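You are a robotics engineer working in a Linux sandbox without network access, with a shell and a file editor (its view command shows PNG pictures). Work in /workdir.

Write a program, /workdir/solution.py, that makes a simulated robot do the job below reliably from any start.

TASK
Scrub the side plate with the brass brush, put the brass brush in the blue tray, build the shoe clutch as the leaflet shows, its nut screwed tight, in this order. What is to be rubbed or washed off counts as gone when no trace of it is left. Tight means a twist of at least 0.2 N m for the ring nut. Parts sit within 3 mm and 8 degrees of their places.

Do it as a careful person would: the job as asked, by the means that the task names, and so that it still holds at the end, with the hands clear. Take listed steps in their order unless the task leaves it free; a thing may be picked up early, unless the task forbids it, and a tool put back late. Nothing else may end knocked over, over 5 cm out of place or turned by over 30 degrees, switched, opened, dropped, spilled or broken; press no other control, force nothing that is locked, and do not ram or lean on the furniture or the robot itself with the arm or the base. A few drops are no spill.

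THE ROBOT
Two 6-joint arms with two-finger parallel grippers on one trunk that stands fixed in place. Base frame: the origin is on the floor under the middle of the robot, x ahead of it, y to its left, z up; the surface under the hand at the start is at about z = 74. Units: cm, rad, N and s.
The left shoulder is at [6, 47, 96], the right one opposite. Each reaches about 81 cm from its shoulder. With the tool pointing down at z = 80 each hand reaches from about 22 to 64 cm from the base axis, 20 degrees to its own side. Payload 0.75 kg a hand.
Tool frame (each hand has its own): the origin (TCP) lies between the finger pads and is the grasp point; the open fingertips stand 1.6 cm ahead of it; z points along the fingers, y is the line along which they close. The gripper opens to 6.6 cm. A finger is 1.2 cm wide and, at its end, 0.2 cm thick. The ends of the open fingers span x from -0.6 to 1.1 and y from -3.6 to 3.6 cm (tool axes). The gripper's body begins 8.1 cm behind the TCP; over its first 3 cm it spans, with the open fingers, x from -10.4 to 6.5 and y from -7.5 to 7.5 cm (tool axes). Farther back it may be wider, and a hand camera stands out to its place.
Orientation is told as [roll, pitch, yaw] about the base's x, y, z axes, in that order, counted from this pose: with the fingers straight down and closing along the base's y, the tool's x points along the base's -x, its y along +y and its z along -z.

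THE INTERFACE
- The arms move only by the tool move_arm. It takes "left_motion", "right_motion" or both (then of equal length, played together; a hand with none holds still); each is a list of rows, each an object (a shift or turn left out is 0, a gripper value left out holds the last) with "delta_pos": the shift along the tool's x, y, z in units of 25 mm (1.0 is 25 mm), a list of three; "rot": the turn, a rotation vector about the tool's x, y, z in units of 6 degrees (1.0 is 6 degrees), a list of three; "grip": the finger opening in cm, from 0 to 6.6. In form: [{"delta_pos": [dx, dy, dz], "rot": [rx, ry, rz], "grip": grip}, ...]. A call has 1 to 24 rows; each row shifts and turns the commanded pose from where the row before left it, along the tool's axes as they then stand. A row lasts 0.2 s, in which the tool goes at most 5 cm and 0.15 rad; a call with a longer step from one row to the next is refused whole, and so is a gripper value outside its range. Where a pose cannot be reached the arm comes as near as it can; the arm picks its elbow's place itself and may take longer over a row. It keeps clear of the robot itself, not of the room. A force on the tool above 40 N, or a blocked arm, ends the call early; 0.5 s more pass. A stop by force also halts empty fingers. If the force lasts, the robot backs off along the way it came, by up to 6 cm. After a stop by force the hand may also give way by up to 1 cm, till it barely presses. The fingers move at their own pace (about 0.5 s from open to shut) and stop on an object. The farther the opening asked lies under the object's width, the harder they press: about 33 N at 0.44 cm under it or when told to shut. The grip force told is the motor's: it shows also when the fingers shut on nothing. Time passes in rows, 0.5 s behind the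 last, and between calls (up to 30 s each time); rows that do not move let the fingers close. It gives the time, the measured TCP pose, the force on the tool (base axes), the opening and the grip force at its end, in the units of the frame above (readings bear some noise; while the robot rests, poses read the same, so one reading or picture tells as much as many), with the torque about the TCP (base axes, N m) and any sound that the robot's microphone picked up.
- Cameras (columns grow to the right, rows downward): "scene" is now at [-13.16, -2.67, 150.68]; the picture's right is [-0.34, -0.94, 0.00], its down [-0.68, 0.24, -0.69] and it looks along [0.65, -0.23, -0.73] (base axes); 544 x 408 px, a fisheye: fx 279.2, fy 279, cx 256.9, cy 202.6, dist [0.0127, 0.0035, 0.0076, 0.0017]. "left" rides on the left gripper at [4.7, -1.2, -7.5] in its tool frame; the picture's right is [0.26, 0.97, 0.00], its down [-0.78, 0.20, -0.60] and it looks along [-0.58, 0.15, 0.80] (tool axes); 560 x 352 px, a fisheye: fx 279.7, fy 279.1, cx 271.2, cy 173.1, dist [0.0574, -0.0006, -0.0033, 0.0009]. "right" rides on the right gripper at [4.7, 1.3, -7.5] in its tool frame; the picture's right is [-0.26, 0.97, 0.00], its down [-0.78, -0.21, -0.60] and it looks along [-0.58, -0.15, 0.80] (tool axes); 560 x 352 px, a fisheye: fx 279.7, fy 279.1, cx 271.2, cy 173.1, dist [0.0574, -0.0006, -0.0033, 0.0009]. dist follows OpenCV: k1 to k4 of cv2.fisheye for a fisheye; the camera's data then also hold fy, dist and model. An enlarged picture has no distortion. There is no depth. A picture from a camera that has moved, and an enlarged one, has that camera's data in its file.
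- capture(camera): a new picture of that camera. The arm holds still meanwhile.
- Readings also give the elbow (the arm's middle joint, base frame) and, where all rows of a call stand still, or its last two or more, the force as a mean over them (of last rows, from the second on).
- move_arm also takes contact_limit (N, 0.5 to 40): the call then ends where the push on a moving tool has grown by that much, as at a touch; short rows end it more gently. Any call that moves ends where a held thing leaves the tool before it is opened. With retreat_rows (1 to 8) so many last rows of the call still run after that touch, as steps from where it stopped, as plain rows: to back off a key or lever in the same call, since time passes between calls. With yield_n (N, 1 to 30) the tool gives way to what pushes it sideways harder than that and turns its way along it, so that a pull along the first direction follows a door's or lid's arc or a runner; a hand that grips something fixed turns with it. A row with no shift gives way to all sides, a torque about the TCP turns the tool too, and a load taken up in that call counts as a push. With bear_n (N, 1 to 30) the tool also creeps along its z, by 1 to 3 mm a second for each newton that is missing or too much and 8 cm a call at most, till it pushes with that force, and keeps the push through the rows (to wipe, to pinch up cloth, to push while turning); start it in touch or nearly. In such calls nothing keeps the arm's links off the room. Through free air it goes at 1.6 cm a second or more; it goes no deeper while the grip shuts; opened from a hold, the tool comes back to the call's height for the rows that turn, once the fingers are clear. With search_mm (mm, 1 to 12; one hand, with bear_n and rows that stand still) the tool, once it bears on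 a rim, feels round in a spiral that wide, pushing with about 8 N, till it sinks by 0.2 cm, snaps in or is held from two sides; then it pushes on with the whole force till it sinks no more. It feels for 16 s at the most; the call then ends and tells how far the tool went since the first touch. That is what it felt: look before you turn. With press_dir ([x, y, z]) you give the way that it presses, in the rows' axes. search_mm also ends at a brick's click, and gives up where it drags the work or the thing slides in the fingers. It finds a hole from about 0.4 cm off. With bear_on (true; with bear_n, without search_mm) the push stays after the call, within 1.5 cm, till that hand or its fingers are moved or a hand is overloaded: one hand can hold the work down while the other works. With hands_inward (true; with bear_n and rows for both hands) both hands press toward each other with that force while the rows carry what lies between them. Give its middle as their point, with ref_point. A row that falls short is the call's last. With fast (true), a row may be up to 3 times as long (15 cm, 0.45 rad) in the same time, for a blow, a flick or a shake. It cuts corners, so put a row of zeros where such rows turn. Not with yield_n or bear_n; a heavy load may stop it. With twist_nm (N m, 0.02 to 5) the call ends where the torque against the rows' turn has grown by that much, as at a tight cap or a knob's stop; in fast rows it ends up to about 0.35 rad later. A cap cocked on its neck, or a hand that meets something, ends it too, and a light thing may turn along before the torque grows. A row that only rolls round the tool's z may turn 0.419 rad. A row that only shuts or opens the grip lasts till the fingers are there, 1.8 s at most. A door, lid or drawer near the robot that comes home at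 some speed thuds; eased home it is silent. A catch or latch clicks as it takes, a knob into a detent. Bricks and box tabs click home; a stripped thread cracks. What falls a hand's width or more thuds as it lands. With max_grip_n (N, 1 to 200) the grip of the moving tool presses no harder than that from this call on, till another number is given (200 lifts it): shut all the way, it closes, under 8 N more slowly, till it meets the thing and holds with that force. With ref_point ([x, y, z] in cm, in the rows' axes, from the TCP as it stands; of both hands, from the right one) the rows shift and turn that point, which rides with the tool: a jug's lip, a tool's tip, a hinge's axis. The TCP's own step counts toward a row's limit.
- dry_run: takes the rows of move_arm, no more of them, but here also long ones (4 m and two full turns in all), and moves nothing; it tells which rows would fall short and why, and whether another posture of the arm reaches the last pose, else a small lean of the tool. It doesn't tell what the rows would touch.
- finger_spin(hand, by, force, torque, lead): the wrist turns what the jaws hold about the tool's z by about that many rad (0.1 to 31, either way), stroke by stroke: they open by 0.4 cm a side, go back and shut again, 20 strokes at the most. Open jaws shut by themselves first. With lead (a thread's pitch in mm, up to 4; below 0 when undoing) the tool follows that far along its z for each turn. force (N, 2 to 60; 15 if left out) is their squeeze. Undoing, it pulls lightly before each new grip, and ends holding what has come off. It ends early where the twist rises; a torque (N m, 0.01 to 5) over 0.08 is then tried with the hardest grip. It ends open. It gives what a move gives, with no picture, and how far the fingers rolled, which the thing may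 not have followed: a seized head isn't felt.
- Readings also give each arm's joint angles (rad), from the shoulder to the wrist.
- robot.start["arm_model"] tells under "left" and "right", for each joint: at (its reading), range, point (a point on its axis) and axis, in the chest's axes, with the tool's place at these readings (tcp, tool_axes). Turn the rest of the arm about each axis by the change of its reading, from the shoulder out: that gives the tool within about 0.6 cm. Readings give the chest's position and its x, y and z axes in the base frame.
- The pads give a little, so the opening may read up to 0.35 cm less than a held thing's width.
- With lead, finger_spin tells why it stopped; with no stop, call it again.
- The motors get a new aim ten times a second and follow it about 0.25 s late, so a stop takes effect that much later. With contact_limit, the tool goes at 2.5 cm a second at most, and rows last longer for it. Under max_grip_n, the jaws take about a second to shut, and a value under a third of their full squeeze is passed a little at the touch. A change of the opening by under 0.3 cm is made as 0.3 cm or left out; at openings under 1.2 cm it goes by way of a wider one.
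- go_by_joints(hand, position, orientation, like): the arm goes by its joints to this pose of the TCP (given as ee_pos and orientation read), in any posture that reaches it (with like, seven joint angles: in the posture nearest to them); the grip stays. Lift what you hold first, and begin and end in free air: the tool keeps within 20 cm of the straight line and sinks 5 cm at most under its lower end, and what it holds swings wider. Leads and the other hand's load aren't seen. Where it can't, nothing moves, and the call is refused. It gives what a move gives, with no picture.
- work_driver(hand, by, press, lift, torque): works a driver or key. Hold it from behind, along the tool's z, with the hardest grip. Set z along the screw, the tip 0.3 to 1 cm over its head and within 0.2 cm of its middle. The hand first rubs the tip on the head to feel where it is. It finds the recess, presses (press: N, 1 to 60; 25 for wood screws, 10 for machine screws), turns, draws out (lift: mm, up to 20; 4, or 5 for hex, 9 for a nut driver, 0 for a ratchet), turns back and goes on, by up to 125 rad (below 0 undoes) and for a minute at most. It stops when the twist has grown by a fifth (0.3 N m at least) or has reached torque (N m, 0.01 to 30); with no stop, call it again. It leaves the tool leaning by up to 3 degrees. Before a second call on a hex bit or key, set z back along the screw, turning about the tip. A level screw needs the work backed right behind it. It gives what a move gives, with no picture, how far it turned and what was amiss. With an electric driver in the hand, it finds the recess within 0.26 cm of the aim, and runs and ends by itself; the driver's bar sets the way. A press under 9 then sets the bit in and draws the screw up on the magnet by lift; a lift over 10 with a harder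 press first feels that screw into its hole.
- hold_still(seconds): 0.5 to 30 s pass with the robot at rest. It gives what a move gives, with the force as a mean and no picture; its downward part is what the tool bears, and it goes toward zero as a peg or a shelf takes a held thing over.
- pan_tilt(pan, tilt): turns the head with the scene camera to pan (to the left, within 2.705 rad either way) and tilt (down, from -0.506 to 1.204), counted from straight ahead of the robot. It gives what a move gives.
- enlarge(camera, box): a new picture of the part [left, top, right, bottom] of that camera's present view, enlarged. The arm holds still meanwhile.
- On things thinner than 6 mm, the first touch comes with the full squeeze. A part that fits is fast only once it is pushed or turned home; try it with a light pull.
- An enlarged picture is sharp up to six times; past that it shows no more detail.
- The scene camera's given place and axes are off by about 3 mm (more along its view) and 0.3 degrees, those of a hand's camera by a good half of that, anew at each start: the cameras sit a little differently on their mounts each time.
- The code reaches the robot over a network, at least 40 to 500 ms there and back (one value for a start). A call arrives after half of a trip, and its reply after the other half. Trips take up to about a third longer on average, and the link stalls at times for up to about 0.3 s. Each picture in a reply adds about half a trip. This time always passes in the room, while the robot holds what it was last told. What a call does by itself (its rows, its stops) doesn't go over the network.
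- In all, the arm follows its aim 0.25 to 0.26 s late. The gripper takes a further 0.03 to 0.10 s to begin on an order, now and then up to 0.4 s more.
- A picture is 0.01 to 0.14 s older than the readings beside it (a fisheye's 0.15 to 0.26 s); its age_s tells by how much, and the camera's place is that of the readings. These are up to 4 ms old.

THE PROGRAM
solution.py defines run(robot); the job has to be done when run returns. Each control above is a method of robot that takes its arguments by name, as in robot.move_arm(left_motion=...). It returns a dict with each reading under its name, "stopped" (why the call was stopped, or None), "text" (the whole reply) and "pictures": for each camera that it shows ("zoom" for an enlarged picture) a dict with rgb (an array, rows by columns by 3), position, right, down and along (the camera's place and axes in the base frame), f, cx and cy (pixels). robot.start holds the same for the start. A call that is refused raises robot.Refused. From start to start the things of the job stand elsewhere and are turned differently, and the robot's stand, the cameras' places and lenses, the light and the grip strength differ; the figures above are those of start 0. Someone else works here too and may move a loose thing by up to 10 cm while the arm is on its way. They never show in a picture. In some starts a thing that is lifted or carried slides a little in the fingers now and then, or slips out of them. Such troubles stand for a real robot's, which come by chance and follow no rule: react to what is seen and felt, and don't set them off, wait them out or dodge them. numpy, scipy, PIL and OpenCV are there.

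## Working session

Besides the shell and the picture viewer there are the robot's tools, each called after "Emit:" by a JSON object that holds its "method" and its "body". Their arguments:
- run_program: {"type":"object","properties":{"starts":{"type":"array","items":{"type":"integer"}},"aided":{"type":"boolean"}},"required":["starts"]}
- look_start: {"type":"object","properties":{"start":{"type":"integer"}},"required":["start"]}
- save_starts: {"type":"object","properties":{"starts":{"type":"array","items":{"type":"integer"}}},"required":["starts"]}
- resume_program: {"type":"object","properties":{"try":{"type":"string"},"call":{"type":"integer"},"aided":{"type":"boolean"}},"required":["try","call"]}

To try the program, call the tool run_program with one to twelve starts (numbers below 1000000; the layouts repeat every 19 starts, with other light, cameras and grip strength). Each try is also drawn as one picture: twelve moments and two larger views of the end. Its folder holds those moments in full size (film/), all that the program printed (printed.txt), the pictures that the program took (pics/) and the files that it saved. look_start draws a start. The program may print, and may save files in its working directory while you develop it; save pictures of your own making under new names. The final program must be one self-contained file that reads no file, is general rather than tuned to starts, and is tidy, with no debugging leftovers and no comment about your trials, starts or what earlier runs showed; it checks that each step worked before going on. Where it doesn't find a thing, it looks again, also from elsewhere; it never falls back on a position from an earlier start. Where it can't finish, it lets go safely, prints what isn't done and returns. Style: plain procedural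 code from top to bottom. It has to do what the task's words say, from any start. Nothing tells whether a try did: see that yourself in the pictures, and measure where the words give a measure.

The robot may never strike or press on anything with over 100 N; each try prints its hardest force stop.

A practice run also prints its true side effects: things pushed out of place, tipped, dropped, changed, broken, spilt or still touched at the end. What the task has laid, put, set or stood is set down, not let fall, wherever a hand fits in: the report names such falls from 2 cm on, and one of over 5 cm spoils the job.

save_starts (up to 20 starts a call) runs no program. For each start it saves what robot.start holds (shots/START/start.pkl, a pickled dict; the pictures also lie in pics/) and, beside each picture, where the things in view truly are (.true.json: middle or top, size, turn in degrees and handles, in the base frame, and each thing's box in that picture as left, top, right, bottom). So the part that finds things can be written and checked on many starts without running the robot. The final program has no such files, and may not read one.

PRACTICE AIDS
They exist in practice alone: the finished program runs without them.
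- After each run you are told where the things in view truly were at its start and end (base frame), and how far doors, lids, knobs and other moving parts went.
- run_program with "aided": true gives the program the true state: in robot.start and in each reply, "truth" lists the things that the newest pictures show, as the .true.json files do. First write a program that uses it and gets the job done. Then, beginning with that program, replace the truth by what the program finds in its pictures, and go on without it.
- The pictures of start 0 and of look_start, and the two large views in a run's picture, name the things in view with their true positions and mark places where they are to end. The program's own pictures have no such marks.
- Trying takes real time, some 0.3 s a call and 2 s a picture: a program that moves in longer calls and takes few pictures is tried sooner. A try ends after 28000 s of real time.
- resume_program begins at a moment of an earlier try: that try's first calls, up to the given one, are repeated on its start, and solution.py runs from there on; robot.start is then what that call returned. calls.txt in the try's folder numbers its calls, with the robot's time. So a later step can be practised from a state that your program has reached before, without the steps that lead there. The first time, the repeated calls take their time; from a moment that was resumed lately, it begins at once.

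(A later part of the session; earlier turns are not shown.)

```bash
cd /workdir; cat src/a_base.py src/b_shapes.py
```

```text
"""Scrub the side plate, put the brush in its tray and build the shoe clutch.

Parts are found by fitting the edges of their shapes to enlarged pictures. The hand cameras also
tell where the soft arms truly are, so every grasp and every fit is steered by sight.
Lengths are in cm; poses are 4 x 4 matrices in the base frame unless their name says otherwise.
"""
import contextlib
import itertools

import cv2
import numpy as np
from scipy.spatial.transform import Rotation

TABLE_Z = 74.0
BOARD_Z = TABLE_Z + 1.2
HANDS = ("left", "right")
UP = np.array([0.0, 0.0, 1.0])
TOOL_DOWN = np.diag([-1.0, 1.0, -1.0])
rad = np.radians
norm = np.linalg.norm


class Failed(Exception):
    """A step did not work; the message tells what was seen or felt."""


# ---------------------------------------------------------------- geometry

def turn(vector):
    return cv2.Rodrigues(np.asarray(vector, float))[0]


def turn_vector(matrix):
    return Rotation.from_matrix(matrix[:3, :3]).as_rotvec()


def rot_x(angle):
    return turn([angle, 0, 0])


def rot_y(angle):
    return turn([0, angle, 0])


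def rot_z(angle):
    return turn([0, 0, angle])


def frame(position=(0, 0, 0), axes=np.eye(3)):
    pose = np.eye(4)
    pose[:3, :3], pose[:3, 3] = axes, position
    return pose


def inverse(pose):
    return frame(-pose[:3, :3].T @ pose[:3, 3], pose[:3, :3].T)


def apply(pose, points):
    return np.asarray(points, float) @ pose[:3, :3].T + pose[:3, 3]


def shifted(pose, shift):
    return frame(pose[:3, 3] + shift, pose[:3, :3])


def raised_by(poses, height):
    return frame(height * UP) @ poses


def backed_off(tools, distance):
    return tools @ frame(-distance * UP)


def turned_about(pose, point, vector):
    rotation = turn(vector)
    return frame(point + rotation @ (pose[:3, 3] - point), rotation @ pose[:3, :3])


def yaw_of(pose):
    return np.arctan2(pose[1, 0], pose[0, 0])


def lean_of(pose):
    return np.arccos(np.clip(pose[2, 2], -1, 1))


def wrap(angle, period=2 * np.pi):
    return (angle + period / 2) % period - period / 2


def unit(vector):
    return vector / max(norm(vector), 1e-9)


def polar(radius, degrees, z=0.0):
    return np.array([radius * np.cos(rad(degrees)), radius * np.sin(rad(degrees)), z])


def turn_between(a, b):
    """The shortest rotation vector that takes the unit vector a to b."""
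    axis = np.cross(a, b)
    return unit(axis) * np.arctan2(norm(axis), a @ b)


# ---------------------------------------------------------------- the shapes of the things
# An edge is a table of points with their tangents. A solid is an upright ring sector
# (x, y, inner radius, outer radius, first angle, last angle, bottom, top) or a box (low, high).

def arc(centre, radius, first=0, last=360, step=0.2):
    count = max(10, int(radius * rad(last - first) / step))
    a = rad(first + (last - first) * (np.arange(count) + 0.5) / count)
    ring = np.c_[np.cos(a), np.sin(a), 0 * a]
    return np.c_[np.asarray(centre) + radius * ring, np.cross(UP, ring)]


def line(start, end, step=0.2):
    start, end = np.asarray(start, float), np.asarray(end, float)
    count = max(2, int(norm(end - start) / step))
    along = (np.arange(count)[:, None] + 0.5) / count
    return np.c_[start + along * (end - start), np.tile(unit(end - start), (count, 1))]


def rectangle(x0, x1, y0, y1, z, step=0.4):
    corners = [(x0, y0, z), (x1, y0, z), (x1, y1, z), (x0, y1, z)]
    return np.vstack([line(corners[i - 1], corners[i], step) for i in range(4)])


def rod(centre, radius, bottom, top):
    return (centre[0], centre[1], 0.0, radius, -180, 180, bottom, top)


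def shape(name, edges, middle, radius, rings=(), boxes=(), rods=(), period=None):
    """rods are solids whose outlines count as edges; period is the turn that looks the same."""
    rings, skin = list(rings) + list(rods), [np.zeros((0, 6))]
    for x, y, inner, outer, first, last, bottom, top in rings:
        skin += [arc((x, y, z), r, first, last, 0.8) for r in (inner, outer) if r
                 for z in np.linspace(bottom, top, 2 + (top - bottom > 1))]
    skin = [np.vstack(skin)[:, :3]] + [list(itertools.product(*zip(*box))) for box in boxes]
    return dict(name=name, edges=np.vstack(edges), middle=np.array(middle, float), radius=radius, rings=rings,
                boxes=list(boxes), rods=list(rods), period=period, skin=np.vstack(skin))


PIN_CIRCLE, PIN_TOP, DISC_TOP, SHAFT_TOP = 3.5, 5.6, 3.3, 9.8
SHOE_HEIGHT, NUT_HEIGHT, DRUM_HEIGHT = 1.5, 1.2, 4.8
O = np.zeros(3)


def holder_shape():
    edges = [rectangle(-6.94, 6.94, -6.94, 6.94, 1.34, 0.7), arc(DISC_TOP * UP, 4.89, step=0.3),
             arc(3.0 * UP, 4.89, step=0.6), arc(3.4 * UP, 1.29), arc(8.04 * UP, 0.84),
             arc(SHAFT_TOP * UP, 0.5)]
    rods = [rod(O, 0.843, 3.4, 8.0), rod(O, 0.585, 8.2, 9.7)]
    for place in (0, 120, 240):
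        for angle, radius, top, tip, bevel in ((0, 0.393, PIN_TOP, 0.267, 0.2), (72, 0.288, 4.6, 0.192, 0.15)):
            foot = polar(PIN_CIRCLE, place + angle)
            edges += [arc(foot + top * UP, tip), arc(foot + DISC_TOP * UP, radius)]
            rods.append(rod(foot, radius, DISC_TOP, top - bevel))
    return shape("holder", edges, (0, 0, 4), 8.0, [rod(O, 4.89, 3.0, DISC_TOP), rod(O, 1.8, 1.4, 3.0)],
                 [((-6.94, -6.94, -1), (6.94, 6.94, 1.34))], rods)


def shoe_shape():
    top, inner, outer = SHOE_HEIGHT, 2.443, 4.602
    edges = [arc(1.4 * UP, 4.895, 8, 88), arc(0.1 * UP, 4.895, 8, 88, 0.4), arc(O, outer, -15, 8, 0.4)]
    for z in (0, top):
        edges += [arc(z * UP, inner, -15, 90, 0.15), arc(polar(PIN_CIRCLE, 0, z), 0.424, step=0.13),
                  arc(polar(PIN_CIRCLE, 72, z), 0.345, step=0.13)]
        edges += [line(polar(inner, a, z), polar(outer, a, z), 0.15) for a in (-15.08, 90)]
    edges += [arc(top * UP, outer, -15, 90)]
    edges += [line(polar(r, a), polar(r, a, top), 0.15) for r in (inner, outer) for a in (-15.08, 90)]
    return shape("shoe", edges, polar(3.3, 38, top / 2), 3.8,
                 [(0, 0, inner, outer, -15.08, 90, 0, top), (0, 0, 4.5, 4.895, 8, 88, 0.1, 1.4)])


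def plate_shape():
    edges = [arc(0.2 * UP, 4.8, step=0.25), arc(O, 4.8, step=0.5), arc(0.2 * UP, 1.87, step=0.15), arc(O, 1.87, step=0.3)]
    edges += [arc(polar(PIN_CIRCLE, a, 0.2), 0.43, step=0.1) for a in (0, 120, 240)]
    rings = [(0, 0, inner, outer, -180, 180, 0, 0.2) for inner, outer in ((1.87, 3.8), (3.2, 4.8))]
    return shape("plate", edges, (0, 0, 0.1), 5.0, rings, period=rad(120))


def drum_shape():
    edges = [arc(2.69 * UP, 5.4, step=0.3), arc(O, 5.4, step=0.3), arc(DRUM_HEIGHT * UP, 0.864, step=0.1)]
    return shape("drum", edges, (0, 0, 2.8), 6.0, rods=[rod(O, 5.4, 0, 2.69), rod(O, 2.0, 2.69, DRUM_HEIGHT)], period=0)


def nut_shape():
    edges = [arc(z * UP, r, step=0.1) for z in (0, NUT_HEIGHT) for r in (1.405, 0.631)]
    return shape("nut", edges, (0, 0, NUT_HEIGHT / 2), 1.9, rods=[rod(O, 1.405, 0, NUT_HEIGHT)], period=0)


def brush_shape():
    """Its hulls are the corners of its orange pieces."""
    outline = [(-8.5, 0.31), (-7, 0.68), (-4, 0.8), (-0.5, 0.6), (1.5, 0.49), (4.2, 0.62), (8.5, 0.64)]
    edges, boxes = [], [((-7.3, -0.71, 2.0), (-0.68, 0.71, 3.02)), ((4.6, -0.5, 0), (8.1, 0.5, 1.33))]
    hulls = [list(itertools.product((-7.35, -0.62), (-0.72, 0.72), (2.0, 3.04)))]
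    for (x0, w0), (x1, w1) in zip(outline, outline[1:]):
        boxes.append(((x0, -min(w0, w1), 1.33), (x1, min(w0, w1), 2.03)))
        hulls.append([(x, side * w, z) for x, w in ((x0, w0), (x1, w1)) for side in (-1, 1) for z in (1.33, 2.03)])
        for side, z in itertools.product((-1, 1), (1.33,) if -8 < x0 < -1 else (1.33, 2.03)):
            edges.append(line((x0, side * w0, z), (x1, side * w1, z), 0.2))
    for x, width, bottom, top in ((-8.5, 0.31, 1.33, 2.03), (8.5, 0.64, 1.33, 2.03), (-7.35, 0.71, 2.2, 2.9), (-0.63, 0.71, 2.2, 2.9)):
        edges += [line((x, side * width, bottom), (x, side * width, top), 0.12) for side in (-1, 1)]
        edges += [line((x, -width, z), (x, width, z), 0.12) for z in ((bottom, top) if top < 2.5 else (3.04,))]
    edges += [line((-7.1, y, 3.02), (-0.9, y, 3.02), 0.3) for y in (-0.71, 0.71)]
    return dict(shape("brush", edges, (0, 0, 1.9), 9.0, boxes=boxes), hulls=np.array(hulls))


def tray_shape():
    edges = [rectangle(-10.2, 10.2, -3.35, 3.35, z) for z in (0.1, 1.75)] + [rectangle(-9.95, 9.95, -3.1, 3.1, 0.45)]
    boxes = [((-10.2, -3.35, 0), (10.2, 3.35, 0.4))]
    boxes += [((x, -3.35, 0), (x + 0.25, 3.35, 1.75)) for x in (-10.2, 9.95)]
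    boxes += [((-10.2, y, 0), (10.2, y + 0.25, 1.75)) for y in (-3.35, 3.1)]
    hulls = np.array([list(itertools.product((-10.2, 10.2), (-3.35, 3.35), (0, 1.75)))])
    return dict(shape("tray", edges, (0, 0, 0.9), 11.0, boxes=boxes, period=np.pi), hulls=hulls)


def board_shape():
    """The board with its brush rest and the plate's posts, on the table."""
    posts = [rod(PLATE_STAND + polar(PIN_CIRCLE, a), 0.7, -1, PLATE_STAND[2]) for a in (-90, 30, 150)]
    boxes = [((-16, -26, -9), (16, 26, 0)), ((-22.5, -70, -9), (60, 70, -1.2)), ((-12.2, 2.5, 0), (-8.8, 4.5, 1.33))]
    return shape("board", [rectangle(-16, 16, -26, 26, 0, 1.0)], O, 99.0, posts, boxes)


def surroundings_shape(board):
    """Where the leaflet stands behind the board, the basket to its left and the robot's trunk before it."""
    boxes = [((19.5, -70, -2), (60, 70, 27)), ((3, 27.5, -2), (60, 70, 12)), ((-60, -70, -2), (17 - board[0, 3], 70, 87 - BOARD_Z))]
    return shape("surroundings", [line(O, UP)], O, 99.0, boxes=boxes)


def finger_shape(opening):
    """The outlines of the finger ends as the hand camera sees them, in the tool's frame."""
    edges = []
    for side in (-1, 1):
        ends = [(-0.205, 0.02, 1.66), (0.757, 0.02, 1.66), (-1.5, 0.37, -2), (0.757, 0.29, 1.66), (1.51, 1.82, -2)]
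        a, b, c, d, e = (np.array(ends) + [0, opening / 2, 0]) * [1, side, 1]
        edges += [line(a, b, 0.06)[1:-1], line(a, c, 0.15)[1:], line(d, e, 0.15)[1:]]
    return shape("fingers", edges, UP, 5.0)


def hand_shape(opening):
    """A gripper as an obstacle, in its tool's frame."""
    half = opening / 2
    spans = [(-0.7, 1.1, half + 0.9, 0, 1.66), (-1.8, 1.7, half + 2.1, -3, 0), (-3, 2.5, half + 2.9, -6.3, -3),
             (-3.2, 3, 6.3, -8.1, -6.3), (-3, 3, 7.5, -11, -8.1), (-10.4, 6.5, 2.6, -13, -6.9), (-3.5, 3.5, 4, -22, -11)]
    return shape("hand", [line(O, UP)], -8 * UP, 16.0, boxes=[((x0, -y, z0), (x1, y, z1)) for x0, x1, y, z0, z1 in spans])


HOLES = {"shoe": [polar(PIN_CIRCLE, 0), polar(PIN_CIRCLE, 72)], "plate": [polar(PIN_CIRCLE, a) for a in (0, 120, 240)],
         "drum": [O], "nut": [O]}
PLATE_STAND = np.array([-9.8, 14.6, 1.4])
HOLDER, SHOE, PLATE, DRUM, NUT = holder_shape(), shoe_shape(), plate_shape(), drum_shape(), nut_shape()
BRUSH, TRAY, BOARD = brush_shape(), tray_shape(), board_shape()
PLATE_PIECES = np.array([[polar(r, a + b, 0.2) for r in (1.87, 4.8) for b in (0, 15)] for a in range(0, 360, 15)])


def clearance(thing, points):
    """The distance of points (in the thing's own frame) from its surface; below zero inside."""
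    x, y, z = points[..., 0], points[..., 1], points[..., 2]
    nearest = np.full(x.shape, np.inf)
    for cx, cy, inner, outer, first, last, bottom, top in thing["rings"]:
        r = np.hypot(x - cx, y - cy)
        gap = np.maximum(r - outer, np.maximum(bottom - z, z - top))
        if inner:
            gap = np.maximum(gap, inner - r)
        if last - first < 360:
            beyond = np.abs(wrap(np.arctan2(y - cy, x - cx) - rad(first + last) / 2)) - rad(last - first) / 2
            gap = np.maximum(gap, r * np.sin(np.minimum(beyond, np.pi / 2)))
        nearest = np.minimum(nearest, gap)
    for low, high in thing["boxes"]:
        nearest = np.minimum(nearest, np.maximum(low - points, points - high).max(-1))
    return nearest
```

```bash
cd /workdir; cat src/c_vision.py src/d_arm.py
```

```text
# ---------------------------------------------------------------- fitting shapes to pictures

def camera_pose(picture):
    axes = np.c_[picture["right"], picture["down"], picture["along"]]
    return frame(picture["position"], Rotation.from_matrix(axes).as_matrix())


def seen_from(picture, pose):
    """The same picture with its camera put at another pose."""
    return dict(picture, position=pose[:3, 3], right=pose[:3, 0], down=pose[:3, 1], along=pose[:3, 2])


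def project(picture, points):
    d = np.asarray(points, float) - picture["position"]
    x, y, z = d @ picture["right"], d @ picture["down"], d @ picture["along"]
    if picture.get("model") == "fisheye":
        r = np.maximum(np.hypot(x, y), 1e-9)
        t = np.arctan2(r, z)
        scale = t * np.polyval(np.r_[picture["dist"][::-1], 1], t * t) / r
    else:
        scale = 1 / np.maximum(z, 0.5)
    return np.stack([picture["cx"] + picture["f"] * x * scale,
                     picture["cy"] + picture.get("fy", picture["f"]) * y * scale], -1)


def on_plane(picture, pixels, z):
    """The points at height z that pixels of an enlarged picture show."""
    across = (np.asarray(pixels) - [picture["cx"], picture["cy"]]) / picture["f"]
    rays = across @ np.array([picture["right"], picture["down"]]) + picture["along"]
    return picture["position"] + rays * (z - picture["position"][2]) / rays[..., 2:]


def sample(image, pixels):
    pixels = pixels.astype(np.float32)
    return cv2.remap(image, pixels[..., 0], pixels[..., 1], cv2.INTER_LINEAR, borderMode=cv2.BORDER_REPLICATE)


def smooth(picture, sigma=1.0):
    key = ("smooth", sigma)
    if key not in picture:
        picture[key] = cv2.GaussianBlur(16 * np.sqrt(picture["rgb"].astype(np.float32) + 4), (0, 0), sigma)
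    return picture[key]


def tints(picture):
    """How much redder and how much bluer than green each pixel is."""
    if "tints" not in picture:
        logs = np.log(cv2.GaussianBlur(picture["rgb"].astype(np.float32), (0, 0), 0.7) + 6)
        picture["tints"] = logs[..., 0] - logs[..., 1], logs[..., 2] - logs[..., 1]
    return picture["tints"]


def painted(picture, clouds, margin=0):
    """The pixels within the outline of any of these clouds of points, or within a margin of it."""
    mask = np.zeros(picture["rgb"].shape[:2], np.uint8)
    for points in clouds:
        cv2.fillConvexPoly(mask, cv2.convexHull(np.round(project(picture, points)).astype(np.int32)), 1)
    return cv2.dilate(mask, np.ones((2 * margin + 1,) * 2)) > 0


def colour_match(picture, thing, pose):
    """How well the outline of the brush or the tray agrees with what has its colour there (0 to 1)."""
    red, blue = tints(picture)
    hulls = apply(pose, thing["hulls"])
    near = painted(picture, hulls, 20) & ~picture.get("mask", np.False_)
    sheen = (picture["rgb"][..., 0] > 200) & (red > 0.1) & (blue < -0.3 * red) & (blue > -0.9 * red)
    coloured = sheen | (red > 0.42) & (blue < -0.2)
    if thing is TRAY:
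        near, coloured = near & (red < 0.3), (red < -0.15) & (blue > 0.25)
    inside, coloured = painted(picture, hulls)[near], coloured[near]
    return (inside & coloured).sum() / max((inside | coloured).sum(), 1)


def edge_maps(picture, blur):
    """For eight directions, how clearly an edge runs near each pixel (0 to 1)."""
    key = ("edges", blur)
    if key not in picture:
        image = smooth(picture, 1.2)
        gx, gy = cv2.Sobel(image, -1, 1, 0) / 8, cv2.Sobel(image, -1, 0, 1) / 8
        xx, xy, yy = (gx * gx).sum(2), (gx * gy).sum(2), (gy * gy).sum(2)
        maps = []
        for a in np.arange(8, dtype=np.float32) * np.float32(np.pi / 8):
            c, s = np.cos(a), np.sin(a)
            across = np.maximum(c * c * xx + 2 * c * s * xy + s * s * yy, 0)
            g = np.maximum(np.sqrt(across) - 1.5 * np.sqrt(np.maximum(xx + yy - across, 0)) - 0.4, 0)
            maps.append(cv2.GaussianBlur(g / (g + 2.5), (0, 0), blur))
        picture[key] = np.array(maps)
    return picture[key]


RAY_STEPS = np.r_[0.06, 0.11, 0.18, np.arange(0.28, 2, 0.15), np.arange(2.1, 11, 0.3)]


def in_sight(picture, points, things):
    """Which points the camera sees, past the things (shape, pose) and the picture's own mask."""
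    pixels = project(picture, points)
    height, width = picture["rgb"].shape[:2]
    seen = (pixels > 3).all(1) & (pixels < [width - 4, height - 4]).all(1)
    if "mask" in picture:
        seen[seen] = ~picture["mask"][pixels[seen, 1].astype(int), pixels[seen, 0].astype(int)]
    for thing, pose in things:
        own, eye = apply(inverse(pose), points[seen]), apply(inverse(pose), picture["position"])
        rays = (eye - own) / norm(eye - own, axis=1)[:, None]
        path = (own[:, None] + RAY_STEPS[:, None] * rays[:, None]).astype(np.float32)
        seen[seen] = clearance(thing, path).min(1) > -0.015
    return seen


def visible_edges(picture, thing, pose, others=()):
    eye = apply(inverse(pose), picture["position"])
    edges = [thing["edges"]]
    for x, y, _, radius, _, _, bottom, top in thing["rods"]:
        facing = np.degrees(np.arctan2(eye[1] - y, eye[0] - x))
        spread = np.degrees(np.arccos(min(1, radius / np.hypot(eye[0] - x, eye[1] - y))))
        for foot in (polar(radius, facing + side * spread) + [x, y, 0] for side in (-1, 1)):
            edges.append(line(foot + bottom * UP, foot + top * UP))
    edges = np.vstack(edges)
    return edges[in_sight(picture, apply(pose, edges[:, :3]), [(thing, pose), *others])]


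def edge_pixels(picture, edges, pose):
    """Where edge points fall in the picture, and the directions across them."""
    pixels = project(picture, apply(pose, edges[:, :3]))
    along = project(picture, apply(pose, edges[:, :3] + 0.01 * edges[:, 3:])) - pixels
    return pixels, along[:, ::-1] * [-1, 1] / np.maximum(norm(along, axis=1), 1e-9)[:, None]


def best_shift(picture, thing, pose, edges, reach, stride):
    """Slide a pose across the view by up to reach pixels to where its edges match best."""
    maps = edge_maps(picture, max(1.0, 0.8 * stride))
    pixels, across = edge_pixels(picture, edges, pose)
    bins = np.round(np.arctan2(across[:, 1], across[:, 0]) * 8 / np.pi).astype(int) % 8
    steps = np.arange(-(reach // stride), reach // stride + 1).astype(int) * stride
    u = np.clip(np.round(pixels[:, :1]).astype(int) + steps, 0, maps.shape[2] - 1)
    v = np.clip(np.round(pixels[:, 1:]).astype(int) + steps, 0, maps.shape[1] - 1)
    votes = maps[bins[:, None, None], v[:, :, None], u[:, None, :]].mean(0)
    row, column = np.unravel_index(votes.argmax(), votes.shape)
    depth = (apply(pose, thing["middle"]) - picture["position"]) @ picture["along"]
    shift = (steps[column] * picture["right"] + steps[row] * picture["down"]) * depth / picture["f"]
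    return shifted(pose, shift), votes.max()


def nearest_edges(picture, pixels, across, reach):
    """For each point, how far across its edge the picture's edge lies, and how clear that is."""
    offsets = np.arange(-reach - 1, reach + 1.01, 0.5)
    path = pixels[:, None] + offsets[:, None] * across[:, None]
    along = across[:, None, ::-1] * [-1, 1]
    profile = sum(sample(smooth(picture), path + k * along) for k in (-2, 0, 2)) / 3
    slope = norm(profile[:, 2:] - profile[:, :-2], axis=2)
    before, here, after, offsets = slope[:, :-2], slope[:, 1:-1], slope[:, 2:], offsets[2:-2]
    merit = here / (here + 5) * ((here >= after) & (here > before)) * np.exp(-(offsets / reach) ** 2)
    at = (np.arange(len(pixels)), merit.argmax(1))
    bend = np.minimum(before[at] - 2 * here[at] + after[at], -1e-6)
    offset = offsets[at[1]] + 0.25 * np.clip((before[at] - after[at]) / bend, -1, 1)
    return offset, here[at] ** 2 / (here[at] ** 2 + 9) * (merit[at] > 0)


def refine(picture, thing, pose, others=(), reaches=(8, 6, 4, 3, 2, 2), slack=(1.0, 0.1), edges=None):
    """Pull a pose onto the picture's edges; slack is how far (cm, rad) it is expected to be off.

    Gives the pose and the share of the visible edge points that lie on an edge of the picture.
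    From close by, the brush and the tray keep their roll, which a piece of them hardly shows."""
    prior, stiffness = pose, np.diag(np.repeat(1 / np.array(slack, float), 6 // len(slack)) ** 2)
    if "hulls" in thing and norm(pose[:3, 3] - picture["position"]) < 28:
        stiffness[3:, 3:] += 1e6 * np.outer(pose[:3, 0], pose[:3, 0])
    for step, reach in enumerate(reaches):
        if edges is None or step == len(reaches) // 2:
            edges = visible_edges(picture, thing, pose, others)
        if len(edges) < 20:
            return prior, 0.0
        pixels, across = edge_pixels(picture, edges, pose)
        offset, clear = nearest_edges(picture, pixels, across, reach)
        points, middle = apply(pose, edges[:, :3]), apply(pose, thing["middle"])
        pull = np.stack([((project(picture, points + 0.001 * axis) - pixels) * across).sum(1) / 0.001
                         for axis in np.eye(3)], 1)
        jacobian = np.c_[pull, np.cross(points - middle, pull)]
        drift = np.r_[middle - apply(prior, thing["middle"]), turn_vector(pose @ inverse(prior))]
        change = np.zeros(6)
        for width in reach * np.array([0.7, 0.4, 0.3, 0.25, 0.25]):
            weight = 0.3 * clear / (1 + ((offset - jacobian @ change) / width) ** 2) ** 2
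            change = np.linalg.solve(jacobian.T @ (weight[:, None] * jacobian) + stiffness,
                                     jacobian.T @ (weight * offset) - stiffness @ drift)
        pose = shifted(turned_about(pose, middle, change[3:]), change[:3])
    return pose, float(np.mean(clear * np.exp(-((offset - jacobian @ change) / 1.2) ** 2)))


def fit(picture, thing, guesses, reach, others=(), slack=(1.0, 0.1), keep=3):
    """The best fit of a shape near any of the guessed poses, up to reach cm across the view, and its quality.

    The plate's holes are too small to draw the fit to them from far, so it is tried at several yaws."""
    def judged(pose, quality):
        return pose, 0.4 * quality + 0.6 * colour_match(picture, thing, pose) ** 2 if "hulls" in thing else quality

    scale = picture["f"] / norm(apply(guesses[0], thing["middle"]) - picture["position"])
    stride = int(np.clip(reach * scale / 12, 2, 5))
    rough = []
    for guess in guesses:
        edges = visible_edges(picture, dict(thing, edges=thing["edges"][::2]), guess, others)
        if len(edges) >= 20:
            rough.append(judged(*best_shift(picture, thing, guess, edges, reach * scale, stride)))
    rough.sort(key=lambda found: -found[1])
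    fine = [judged(*refine(picture, thing, pose, others, (3 * stride, 2 * stride, 6, 4, 3, 2, 2), slack))
            for pose, _ in rough[:keep]]
    best = max(fine, key=lambda found: found[1], default=(guesses[0], 0.0))
    if thing is PLATE:
        spins = [refine(picture, thing, best[0] @ frame(axes=rot_z(rad(a))), others, (6, 4, 3, 2, 2), slack) for a in (-12, -8, -4, 4, 8, 12)]
        best = max(best, *spins, key=lambda found: found[1] - 0.03 * (found is not best))
    return best


# ---------------------------------------------------------------- the arms
# An arm has three poses: the one sent, the one read, and the true one. Friction keeps each joint's
# reading within a band around what was sent; the hand camera tells how the true pose lies from it.

SHOULDERS = {"left": np.array([6.0, 47.0, 96.0]), "right": np.array([6.0, -47.0, 96.0])}
UPPER_ARM, FOREARM, WRIST_TO_TCP = 30.594, 30.0, 20.0
JOINT_LOW = np.array([-2.5, -1.0, 0.45, -2.3, 0.25, -3.02])
JOINT_HIGH = np.array([2.5, 1.41, 2.7, 2.3, 2.17, 3.02])
FRICTION_BAND = np.array([5.5, 30, 16, 8, 12, 8]) / 1000
RUN_UP = np.array([8, 14, 10, 18, 14, 18]) / 1000
TRUNK_FRONT = 12.0  # the wrists stay ahead of this
LIFTING_REACH = 52.0  # farther out, a shoulder can hold the drum and lower it, but not raise it
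OPEN = 6.6
arms = {}
world = {}  # name -> (shape, pose) of everything on the bench or in a hand
built = {}  # name -> (shape, pose in the holder's frame) of the parts that are fitted


def other(hand):
    return HANDS[hand == "left"]


def hand_with(name):
    return next((hand for hand in HANDS if arms[hand]["holds"] == name), None)


def joints_for(hand, poses):
    """The six joint angles for a pose or a stack of poses; the elbow is straight beyond reach."""
    wrist = poses[..., :3, 3] - WRIST_TO_TCP * poses[..., :3, 2] - SHOULDERS[hand]
    x, y, z = np.moveaxis(wrist, -1, 0)
    waist = np.arctan2(y, x)
    elbow = np.arccos(np.clip((x * x + y * y + z * z - UPPER_ARM ** 2 - FOREARM ** 2) / (2 * UPPER_ARM * FOREARM), -1, 1))
    shoulder = np.arctan2(np.hypot(x, y), z) - np.arctan2(FOREARM * np.sin(elbow), UPPER_ARM + FOREARM * np.cos(elbow))
    slope = shoulder + elbow
    along = np.stack([np.sin(slope) * np.cos(waist), np.sin(slope) * np.sin(waist), np.cos(slope)], -1)
    side = np.stack([-np.sin(waist), np.cos(waist), 0 * waist], -1)
    m = np.stack([np.cross(side, along), side, along], -2) @ poses[..., :3, :3]
    return np.stack([waist, shoulder, elbow, np.arctan2(m[..., 1, 2], m[..., 0, 2]),
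                     np.arccos(np.clip(m[..., 2, 2], -1, 1)), np.arctan2(m[..., 2, 1], -m[..., 2, 0])], -1)


def pose_for(hand, joints):
    waist, shoulder, elbow, roll, pitch, spin = joints
    upper = rot_z(waist) @ rot_y(shoulder)
    lower = upper @ rot_y(elbow)
    axes = lower @ rot_z(roll) @ rot_y(pitch) @ rot_z(spin)
    return frame(SHOULDERS[hand] + UPPER_ARM * upper[:, 2] + FOREARM * lower[:, 2] + WRIST_TO_TCP * axes[:, 2], axes)


def as_read(hand, poses):
    """What the arm reads when its tool truly is at these poses."""
    read = np.array(poses)
    read[..., :3, :3] = arms[hand]["twist"].T @ read[..., :3, :3]
    read[..., :3, 3] -= arms[hand]["offset"]
    return read


def as_true(hand, read):
    return frame(read[:3, 3] + arms[hand]["offset"], arms[hand]["twist"] @ read[:3, :3])


def tool_pose(hand):
    return as_true(hand, arms[hand]["read"])


def hand_as_thing(hand):
    return hand_shape(arms[hand]["width"]), tool_pose(hand)


def carry_along(hand):
    name = arms[hand]["holds"]
    if name:
        world[name] = (world[name][0], tool_pose(hand) @ arms[hand]["in_hand"])


def correct_hand(hand, true_pose):
    read = arms[hand]["read"]
    twist = Rotation.from_matrix(true_pose[:3, :3] @ read[:3, :3].T).as_matrix()
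    arms[hand].update(offset=true_pose[:3, 3] - read[:3, 3], twist=twist)
    carry_along(hand)


def joint_room(hand, poses, bend=0.0):
    """How far (rad) the tightest joint is from its limit at these true poses; below zero beyond it.

    bend is how much more than its least the elbow is to stay bent."""
    joints = joints_for(hand, as_read(hand, poses))
    room = np.minimum(joints - JOINT_LOW - [0, 0, bend, 0, 0, 0], JOINT_HIGH - joints) * [1, 2.5, 0.5, 1, 1, 1]
    return np.minimum(room.min(-1), (backed_off(poses, WRIST_TO_TCP)[..., 0, 3] - TRUNK_FRONT) / 16)


def strain(hand, tools):
    """How far the middle of the hand is beyond the reach at which the shoulder can raise the drum."""
    return norm((backed_off(tools, WRIST_TO_TCP / 2)[..., :3, 3] - SHOULDERS[hand])[..., :2], axis=-1) - LIFTING_REACH


def bears_drum(hand):
    return arms[hand]["holds"] == "drum" and world["drum"][1][2, 3] > BOARD_Z + 1


def take_readings(reply):
    for hand, arm in arms.items():
        axes = Rotation.from_euler("xyz", reply[hand + "_orientation"]).as_matrix() @ TOOL_DOWN
        arm.update(read=frame(reply[hand + "_ee_pos"], axes), width=reply[hand + "_grip_width"], torque=reply[hand + "_torque"])
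    return reply


def wake_arms(robot):
    for hand in HANDS:
        arms[hand] = dict(twist=np.eye(3), offset=np.zeros(3), holds=None, tried=[], stop="", calibration=0.5,
                          band=FRICTION_BAND, way=np.ones(6), lag=-FRICTION_BAND / 3)
    take_readings(robot.start)
    for hand, arm in arms.items():
        picture = robot.start["pictures"].get(hand) or robot.capture(camera=hand)["pictures"][hand]
        arm.update(sent=arm["read"], lens=picture, mount=inverse(arm["read"]) @ camera_pose(picture))
        calibrate_camera(hand, picture)


def calibrate_camera(hand, picture):
    """Place a hand's camera on its mount by the fingers that it shows."""
    arm = arms[hand]
    pose, quality = refine(picture, finger_shape(arm["width"]), arm["read"], (), (8, 6, 5, 4, 3, 2, 2), (0.3, 0.0003))
    if quality > arm["calibration"]:
        arm.update(mount=inverse(pose) @ camera_pose(picture), calibration=quality)


def between(start, end, share):
    step = turn_vector(inverse(start) @ end)
    return frame(start[:3, 3] + share * (end[:3, 3] - start[:3, 3]), start[:3, :3] @ turn(share * step))


def rows_between(start, end, stride=4.5, swing=0.14):
    step = inverse(start) @ end
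    return int(max(1, np.ceil(norm(step[:3, 3]) / stride), np.ceil(norm(turn_vector(step)) / swing)))


def send(robot, hand, waypoints, **options):
    """Play waypoints (pose, opening or None) as rows. Gives whether all of them were played."""
    arm, rows = arms[hand], []
    last, pace = arm["sent"], 0.35 if arm["holds"] == "drum" else 1.0
    for pose, opening in waypoints:
        count, start = rows_between(last, pose, 4.9 * pace, 0.148 * pace), last
        for k in range(1, count + 1):
            here = between(start, pose, k / count)
            step, last = inverse(last) @ here, here
            row = dict(delta_pos=(step[:3, 3] / 2.5).tolist(), rot=(turn_vector(step) / rad(6)).tolist())
            rows.append((row if opening is None else dict(row, grip=float(np.clip(opening, 0, OPEN))), here))
    for part in np.array_split(np.arange(len(rows)), -(-len(rows) // 24)):
        reply = take_readings(robot.move_arm(**{hand + "_motion": [rows[k][0] for k in part]}, **options))
        carry_along(hand)
        arm["stop"] = reply["stopped"] or ("out of reach" if "out of reach" in reply["text"] else "")
        if arm["stop"]:
            arm["sent"] = arm["read"]
            return False
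        arm["sent"] = rows[part[-1]][1]
    return True


def follow(robot, hand, path, opening=None, **options):
    """Lead the tool through true poses, sending each joint ahead by its friction. Gives whether it got there."""
    arm, waypoints = arms[hand], []
    last = joints_for(hand, arm["read"])
    lag = last - joints_for(hand, arm["sent"])
    for pose, joints in zip(path, joints_for(hand, as_read(hand, np.array(path)))):
        if bears_drum(hand) and strain(hand, pose) > 0:
            joints[1] = max(joints[1], last[1])
        moves = np.abs(joints - last) > 0.0004
        way = np.where(moves, np.sign(joints - last), arm["way"])
        arm.update(lag=arm["lag"] - (way != arm["way"]) * way * arm["band"], way=way)
        new_lag = np.where(moves, arm["lag"], lag)
        if not waypoints and np.abs(new_lag - lag).max() > 0.008:
            waypoints.append((pose_for(hand, last - new_lag), opening))
        lag, last = new_lag, np.where(moves, joints, last)
        waypoints.append((pose_for(hand, last - lag), opening))
    return send(robot, hand, waypoints, **options)


def has_lost_load(hand):
    return bool(arms[hand]["holds"]) and arms[hand]["width"] < 0.6


def check_load(hand):
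    if has_lost_load(hand):
        raise Failed(f"the {arms[hand]['holds']} has slipped out of the {hand} hand")


def move(robot, hand, path, opening=None):
    """Follow a path through free air, and learn the friction from where the joints come to rest."""
    arm = arms[hand]
    way, lag, start = arm["way"], arm["lag"], joints_for(hand, arm["read"])
    got_there = follow(robot, hand, path, opening)
    check_load(hand)
    if not got_there:
        raise Failed(f"the {hand} arm did not get through: {arm['stop']}")
    end = joints_for(hand, arm["read"])
    arm["lag"] = end - joints_for(hand, arm["sent"])
    turned_back = (way != arm["way"]) & (np.abs(end - start) > 0.001) & (np.abs(end - start).max() < 0.15)
    seen = np.clip(np.abs(arm["lag"] - lag), 0.6 * FRICTION_BAND, 1.5 * FRICTION_BAND)
    arm["band"] = np.where(turned_back, 0.6 * arm["band"] + 0.4 * seen, arm["band"])


def settle(robot, hand, tool, onward=-UP):
    """Come to a pose with each joint turning the way it will go on, so that friction and play repeat."""
    here, further = joints_for(hand, as_read(hand, np.array([tool, shifted(tool, onward)])))
    way = np.where(np.abs(further - here) > 0.003, np.sign(further - here), arms[hand]["way"])
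    start = as_true(hand, pose_for(hand, here - way * RUN_UP - 0.3 * (further - here)))
    move(robot, hand, straight(tool_pose(hand), start) + [between(start, tool, share) for share in (0, 0.5, 0.85, 1)])


def set_grip(robot, hand, opening):
    send(robot, hand, [(arms[hand]["sent"], opening)])


def straight(start, end, stride=1.5):
    """Poses along a straight line, slowing toward its end."""
    count = rows_between(start, end, stride, 0.08)
    return [between(start, end, 1 - (1 - k / count) ** 1.3) for k in range(1, count + 1)]


def by_joints(hand, start, end):
    """Poses along the even turning of all joints, easing out at the end."""
    first, last = joints_for(hand, as_read(hand, np.array([start, end])))
    shares = np.linspace(0, 1, 40)
    poses = [pose_for(hand, first + share * (last - first)) for share in shares]
    steps = [inverse(a) @ b for a, b in zip(poses, poses[1:])]
    rows = np.r_[0, np.cumsum([max(norm(s[:3, 3]) / 4.2, norm(turn_vector(s)) / 0.135, 1e-4) for s in steps])]
    marks = np.linspace(0, rows[-1], int(rows[-1]) + 2)
    marks = np.r_[marks[1:-1], 0.25 * marks[-2] + 0.75 * marks[-1], marks[-1]]
    return [as_true(hand, pose_for(hand, first + share * (last - first))) for share in np.interp(marks, rows, shares)]


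def zoom(robot, camera, lens, point, radius):
    """An enlarged picture of what lies within radius of a point; lens is the camera's whole view."""
    height, width = lens["rgb"].shape[:2]
    half = np.clip(radius * lens["f"] / norm(point - lens["position"]), 45, height / 2)
    u, v = np.clip(project(lens, point), half, [width - half, height - half])
    box = [int(u - half), int(v - half), int(u + half), int(v + half)]
    return seen_from(robot.enlarge(camera=camera, box=box)["pictures"]["zoom"], camera_pose(lens))


def tool_axes(heading, pitch, flipped=False):
    """Fingers down, then swung out along heading by pitch; the camera faces back unless flipped."""
    return rot_z(heading) @ rot_y(-pitch) @ TOOL_DOWN @ rot_z(np.pi * flipped)


def bearing(hand, point):
    return np.arctan2(point[1] - SHOULDERS[hand][1], point[0] - SHOULDERS[hand][0])


def park_pose(hand):
    point = np.array([28.0, 44.0 if hand == "left" else -44.0, 98.0])
    return frame(point, tool_axes(bearing(hand, point), 0))
```

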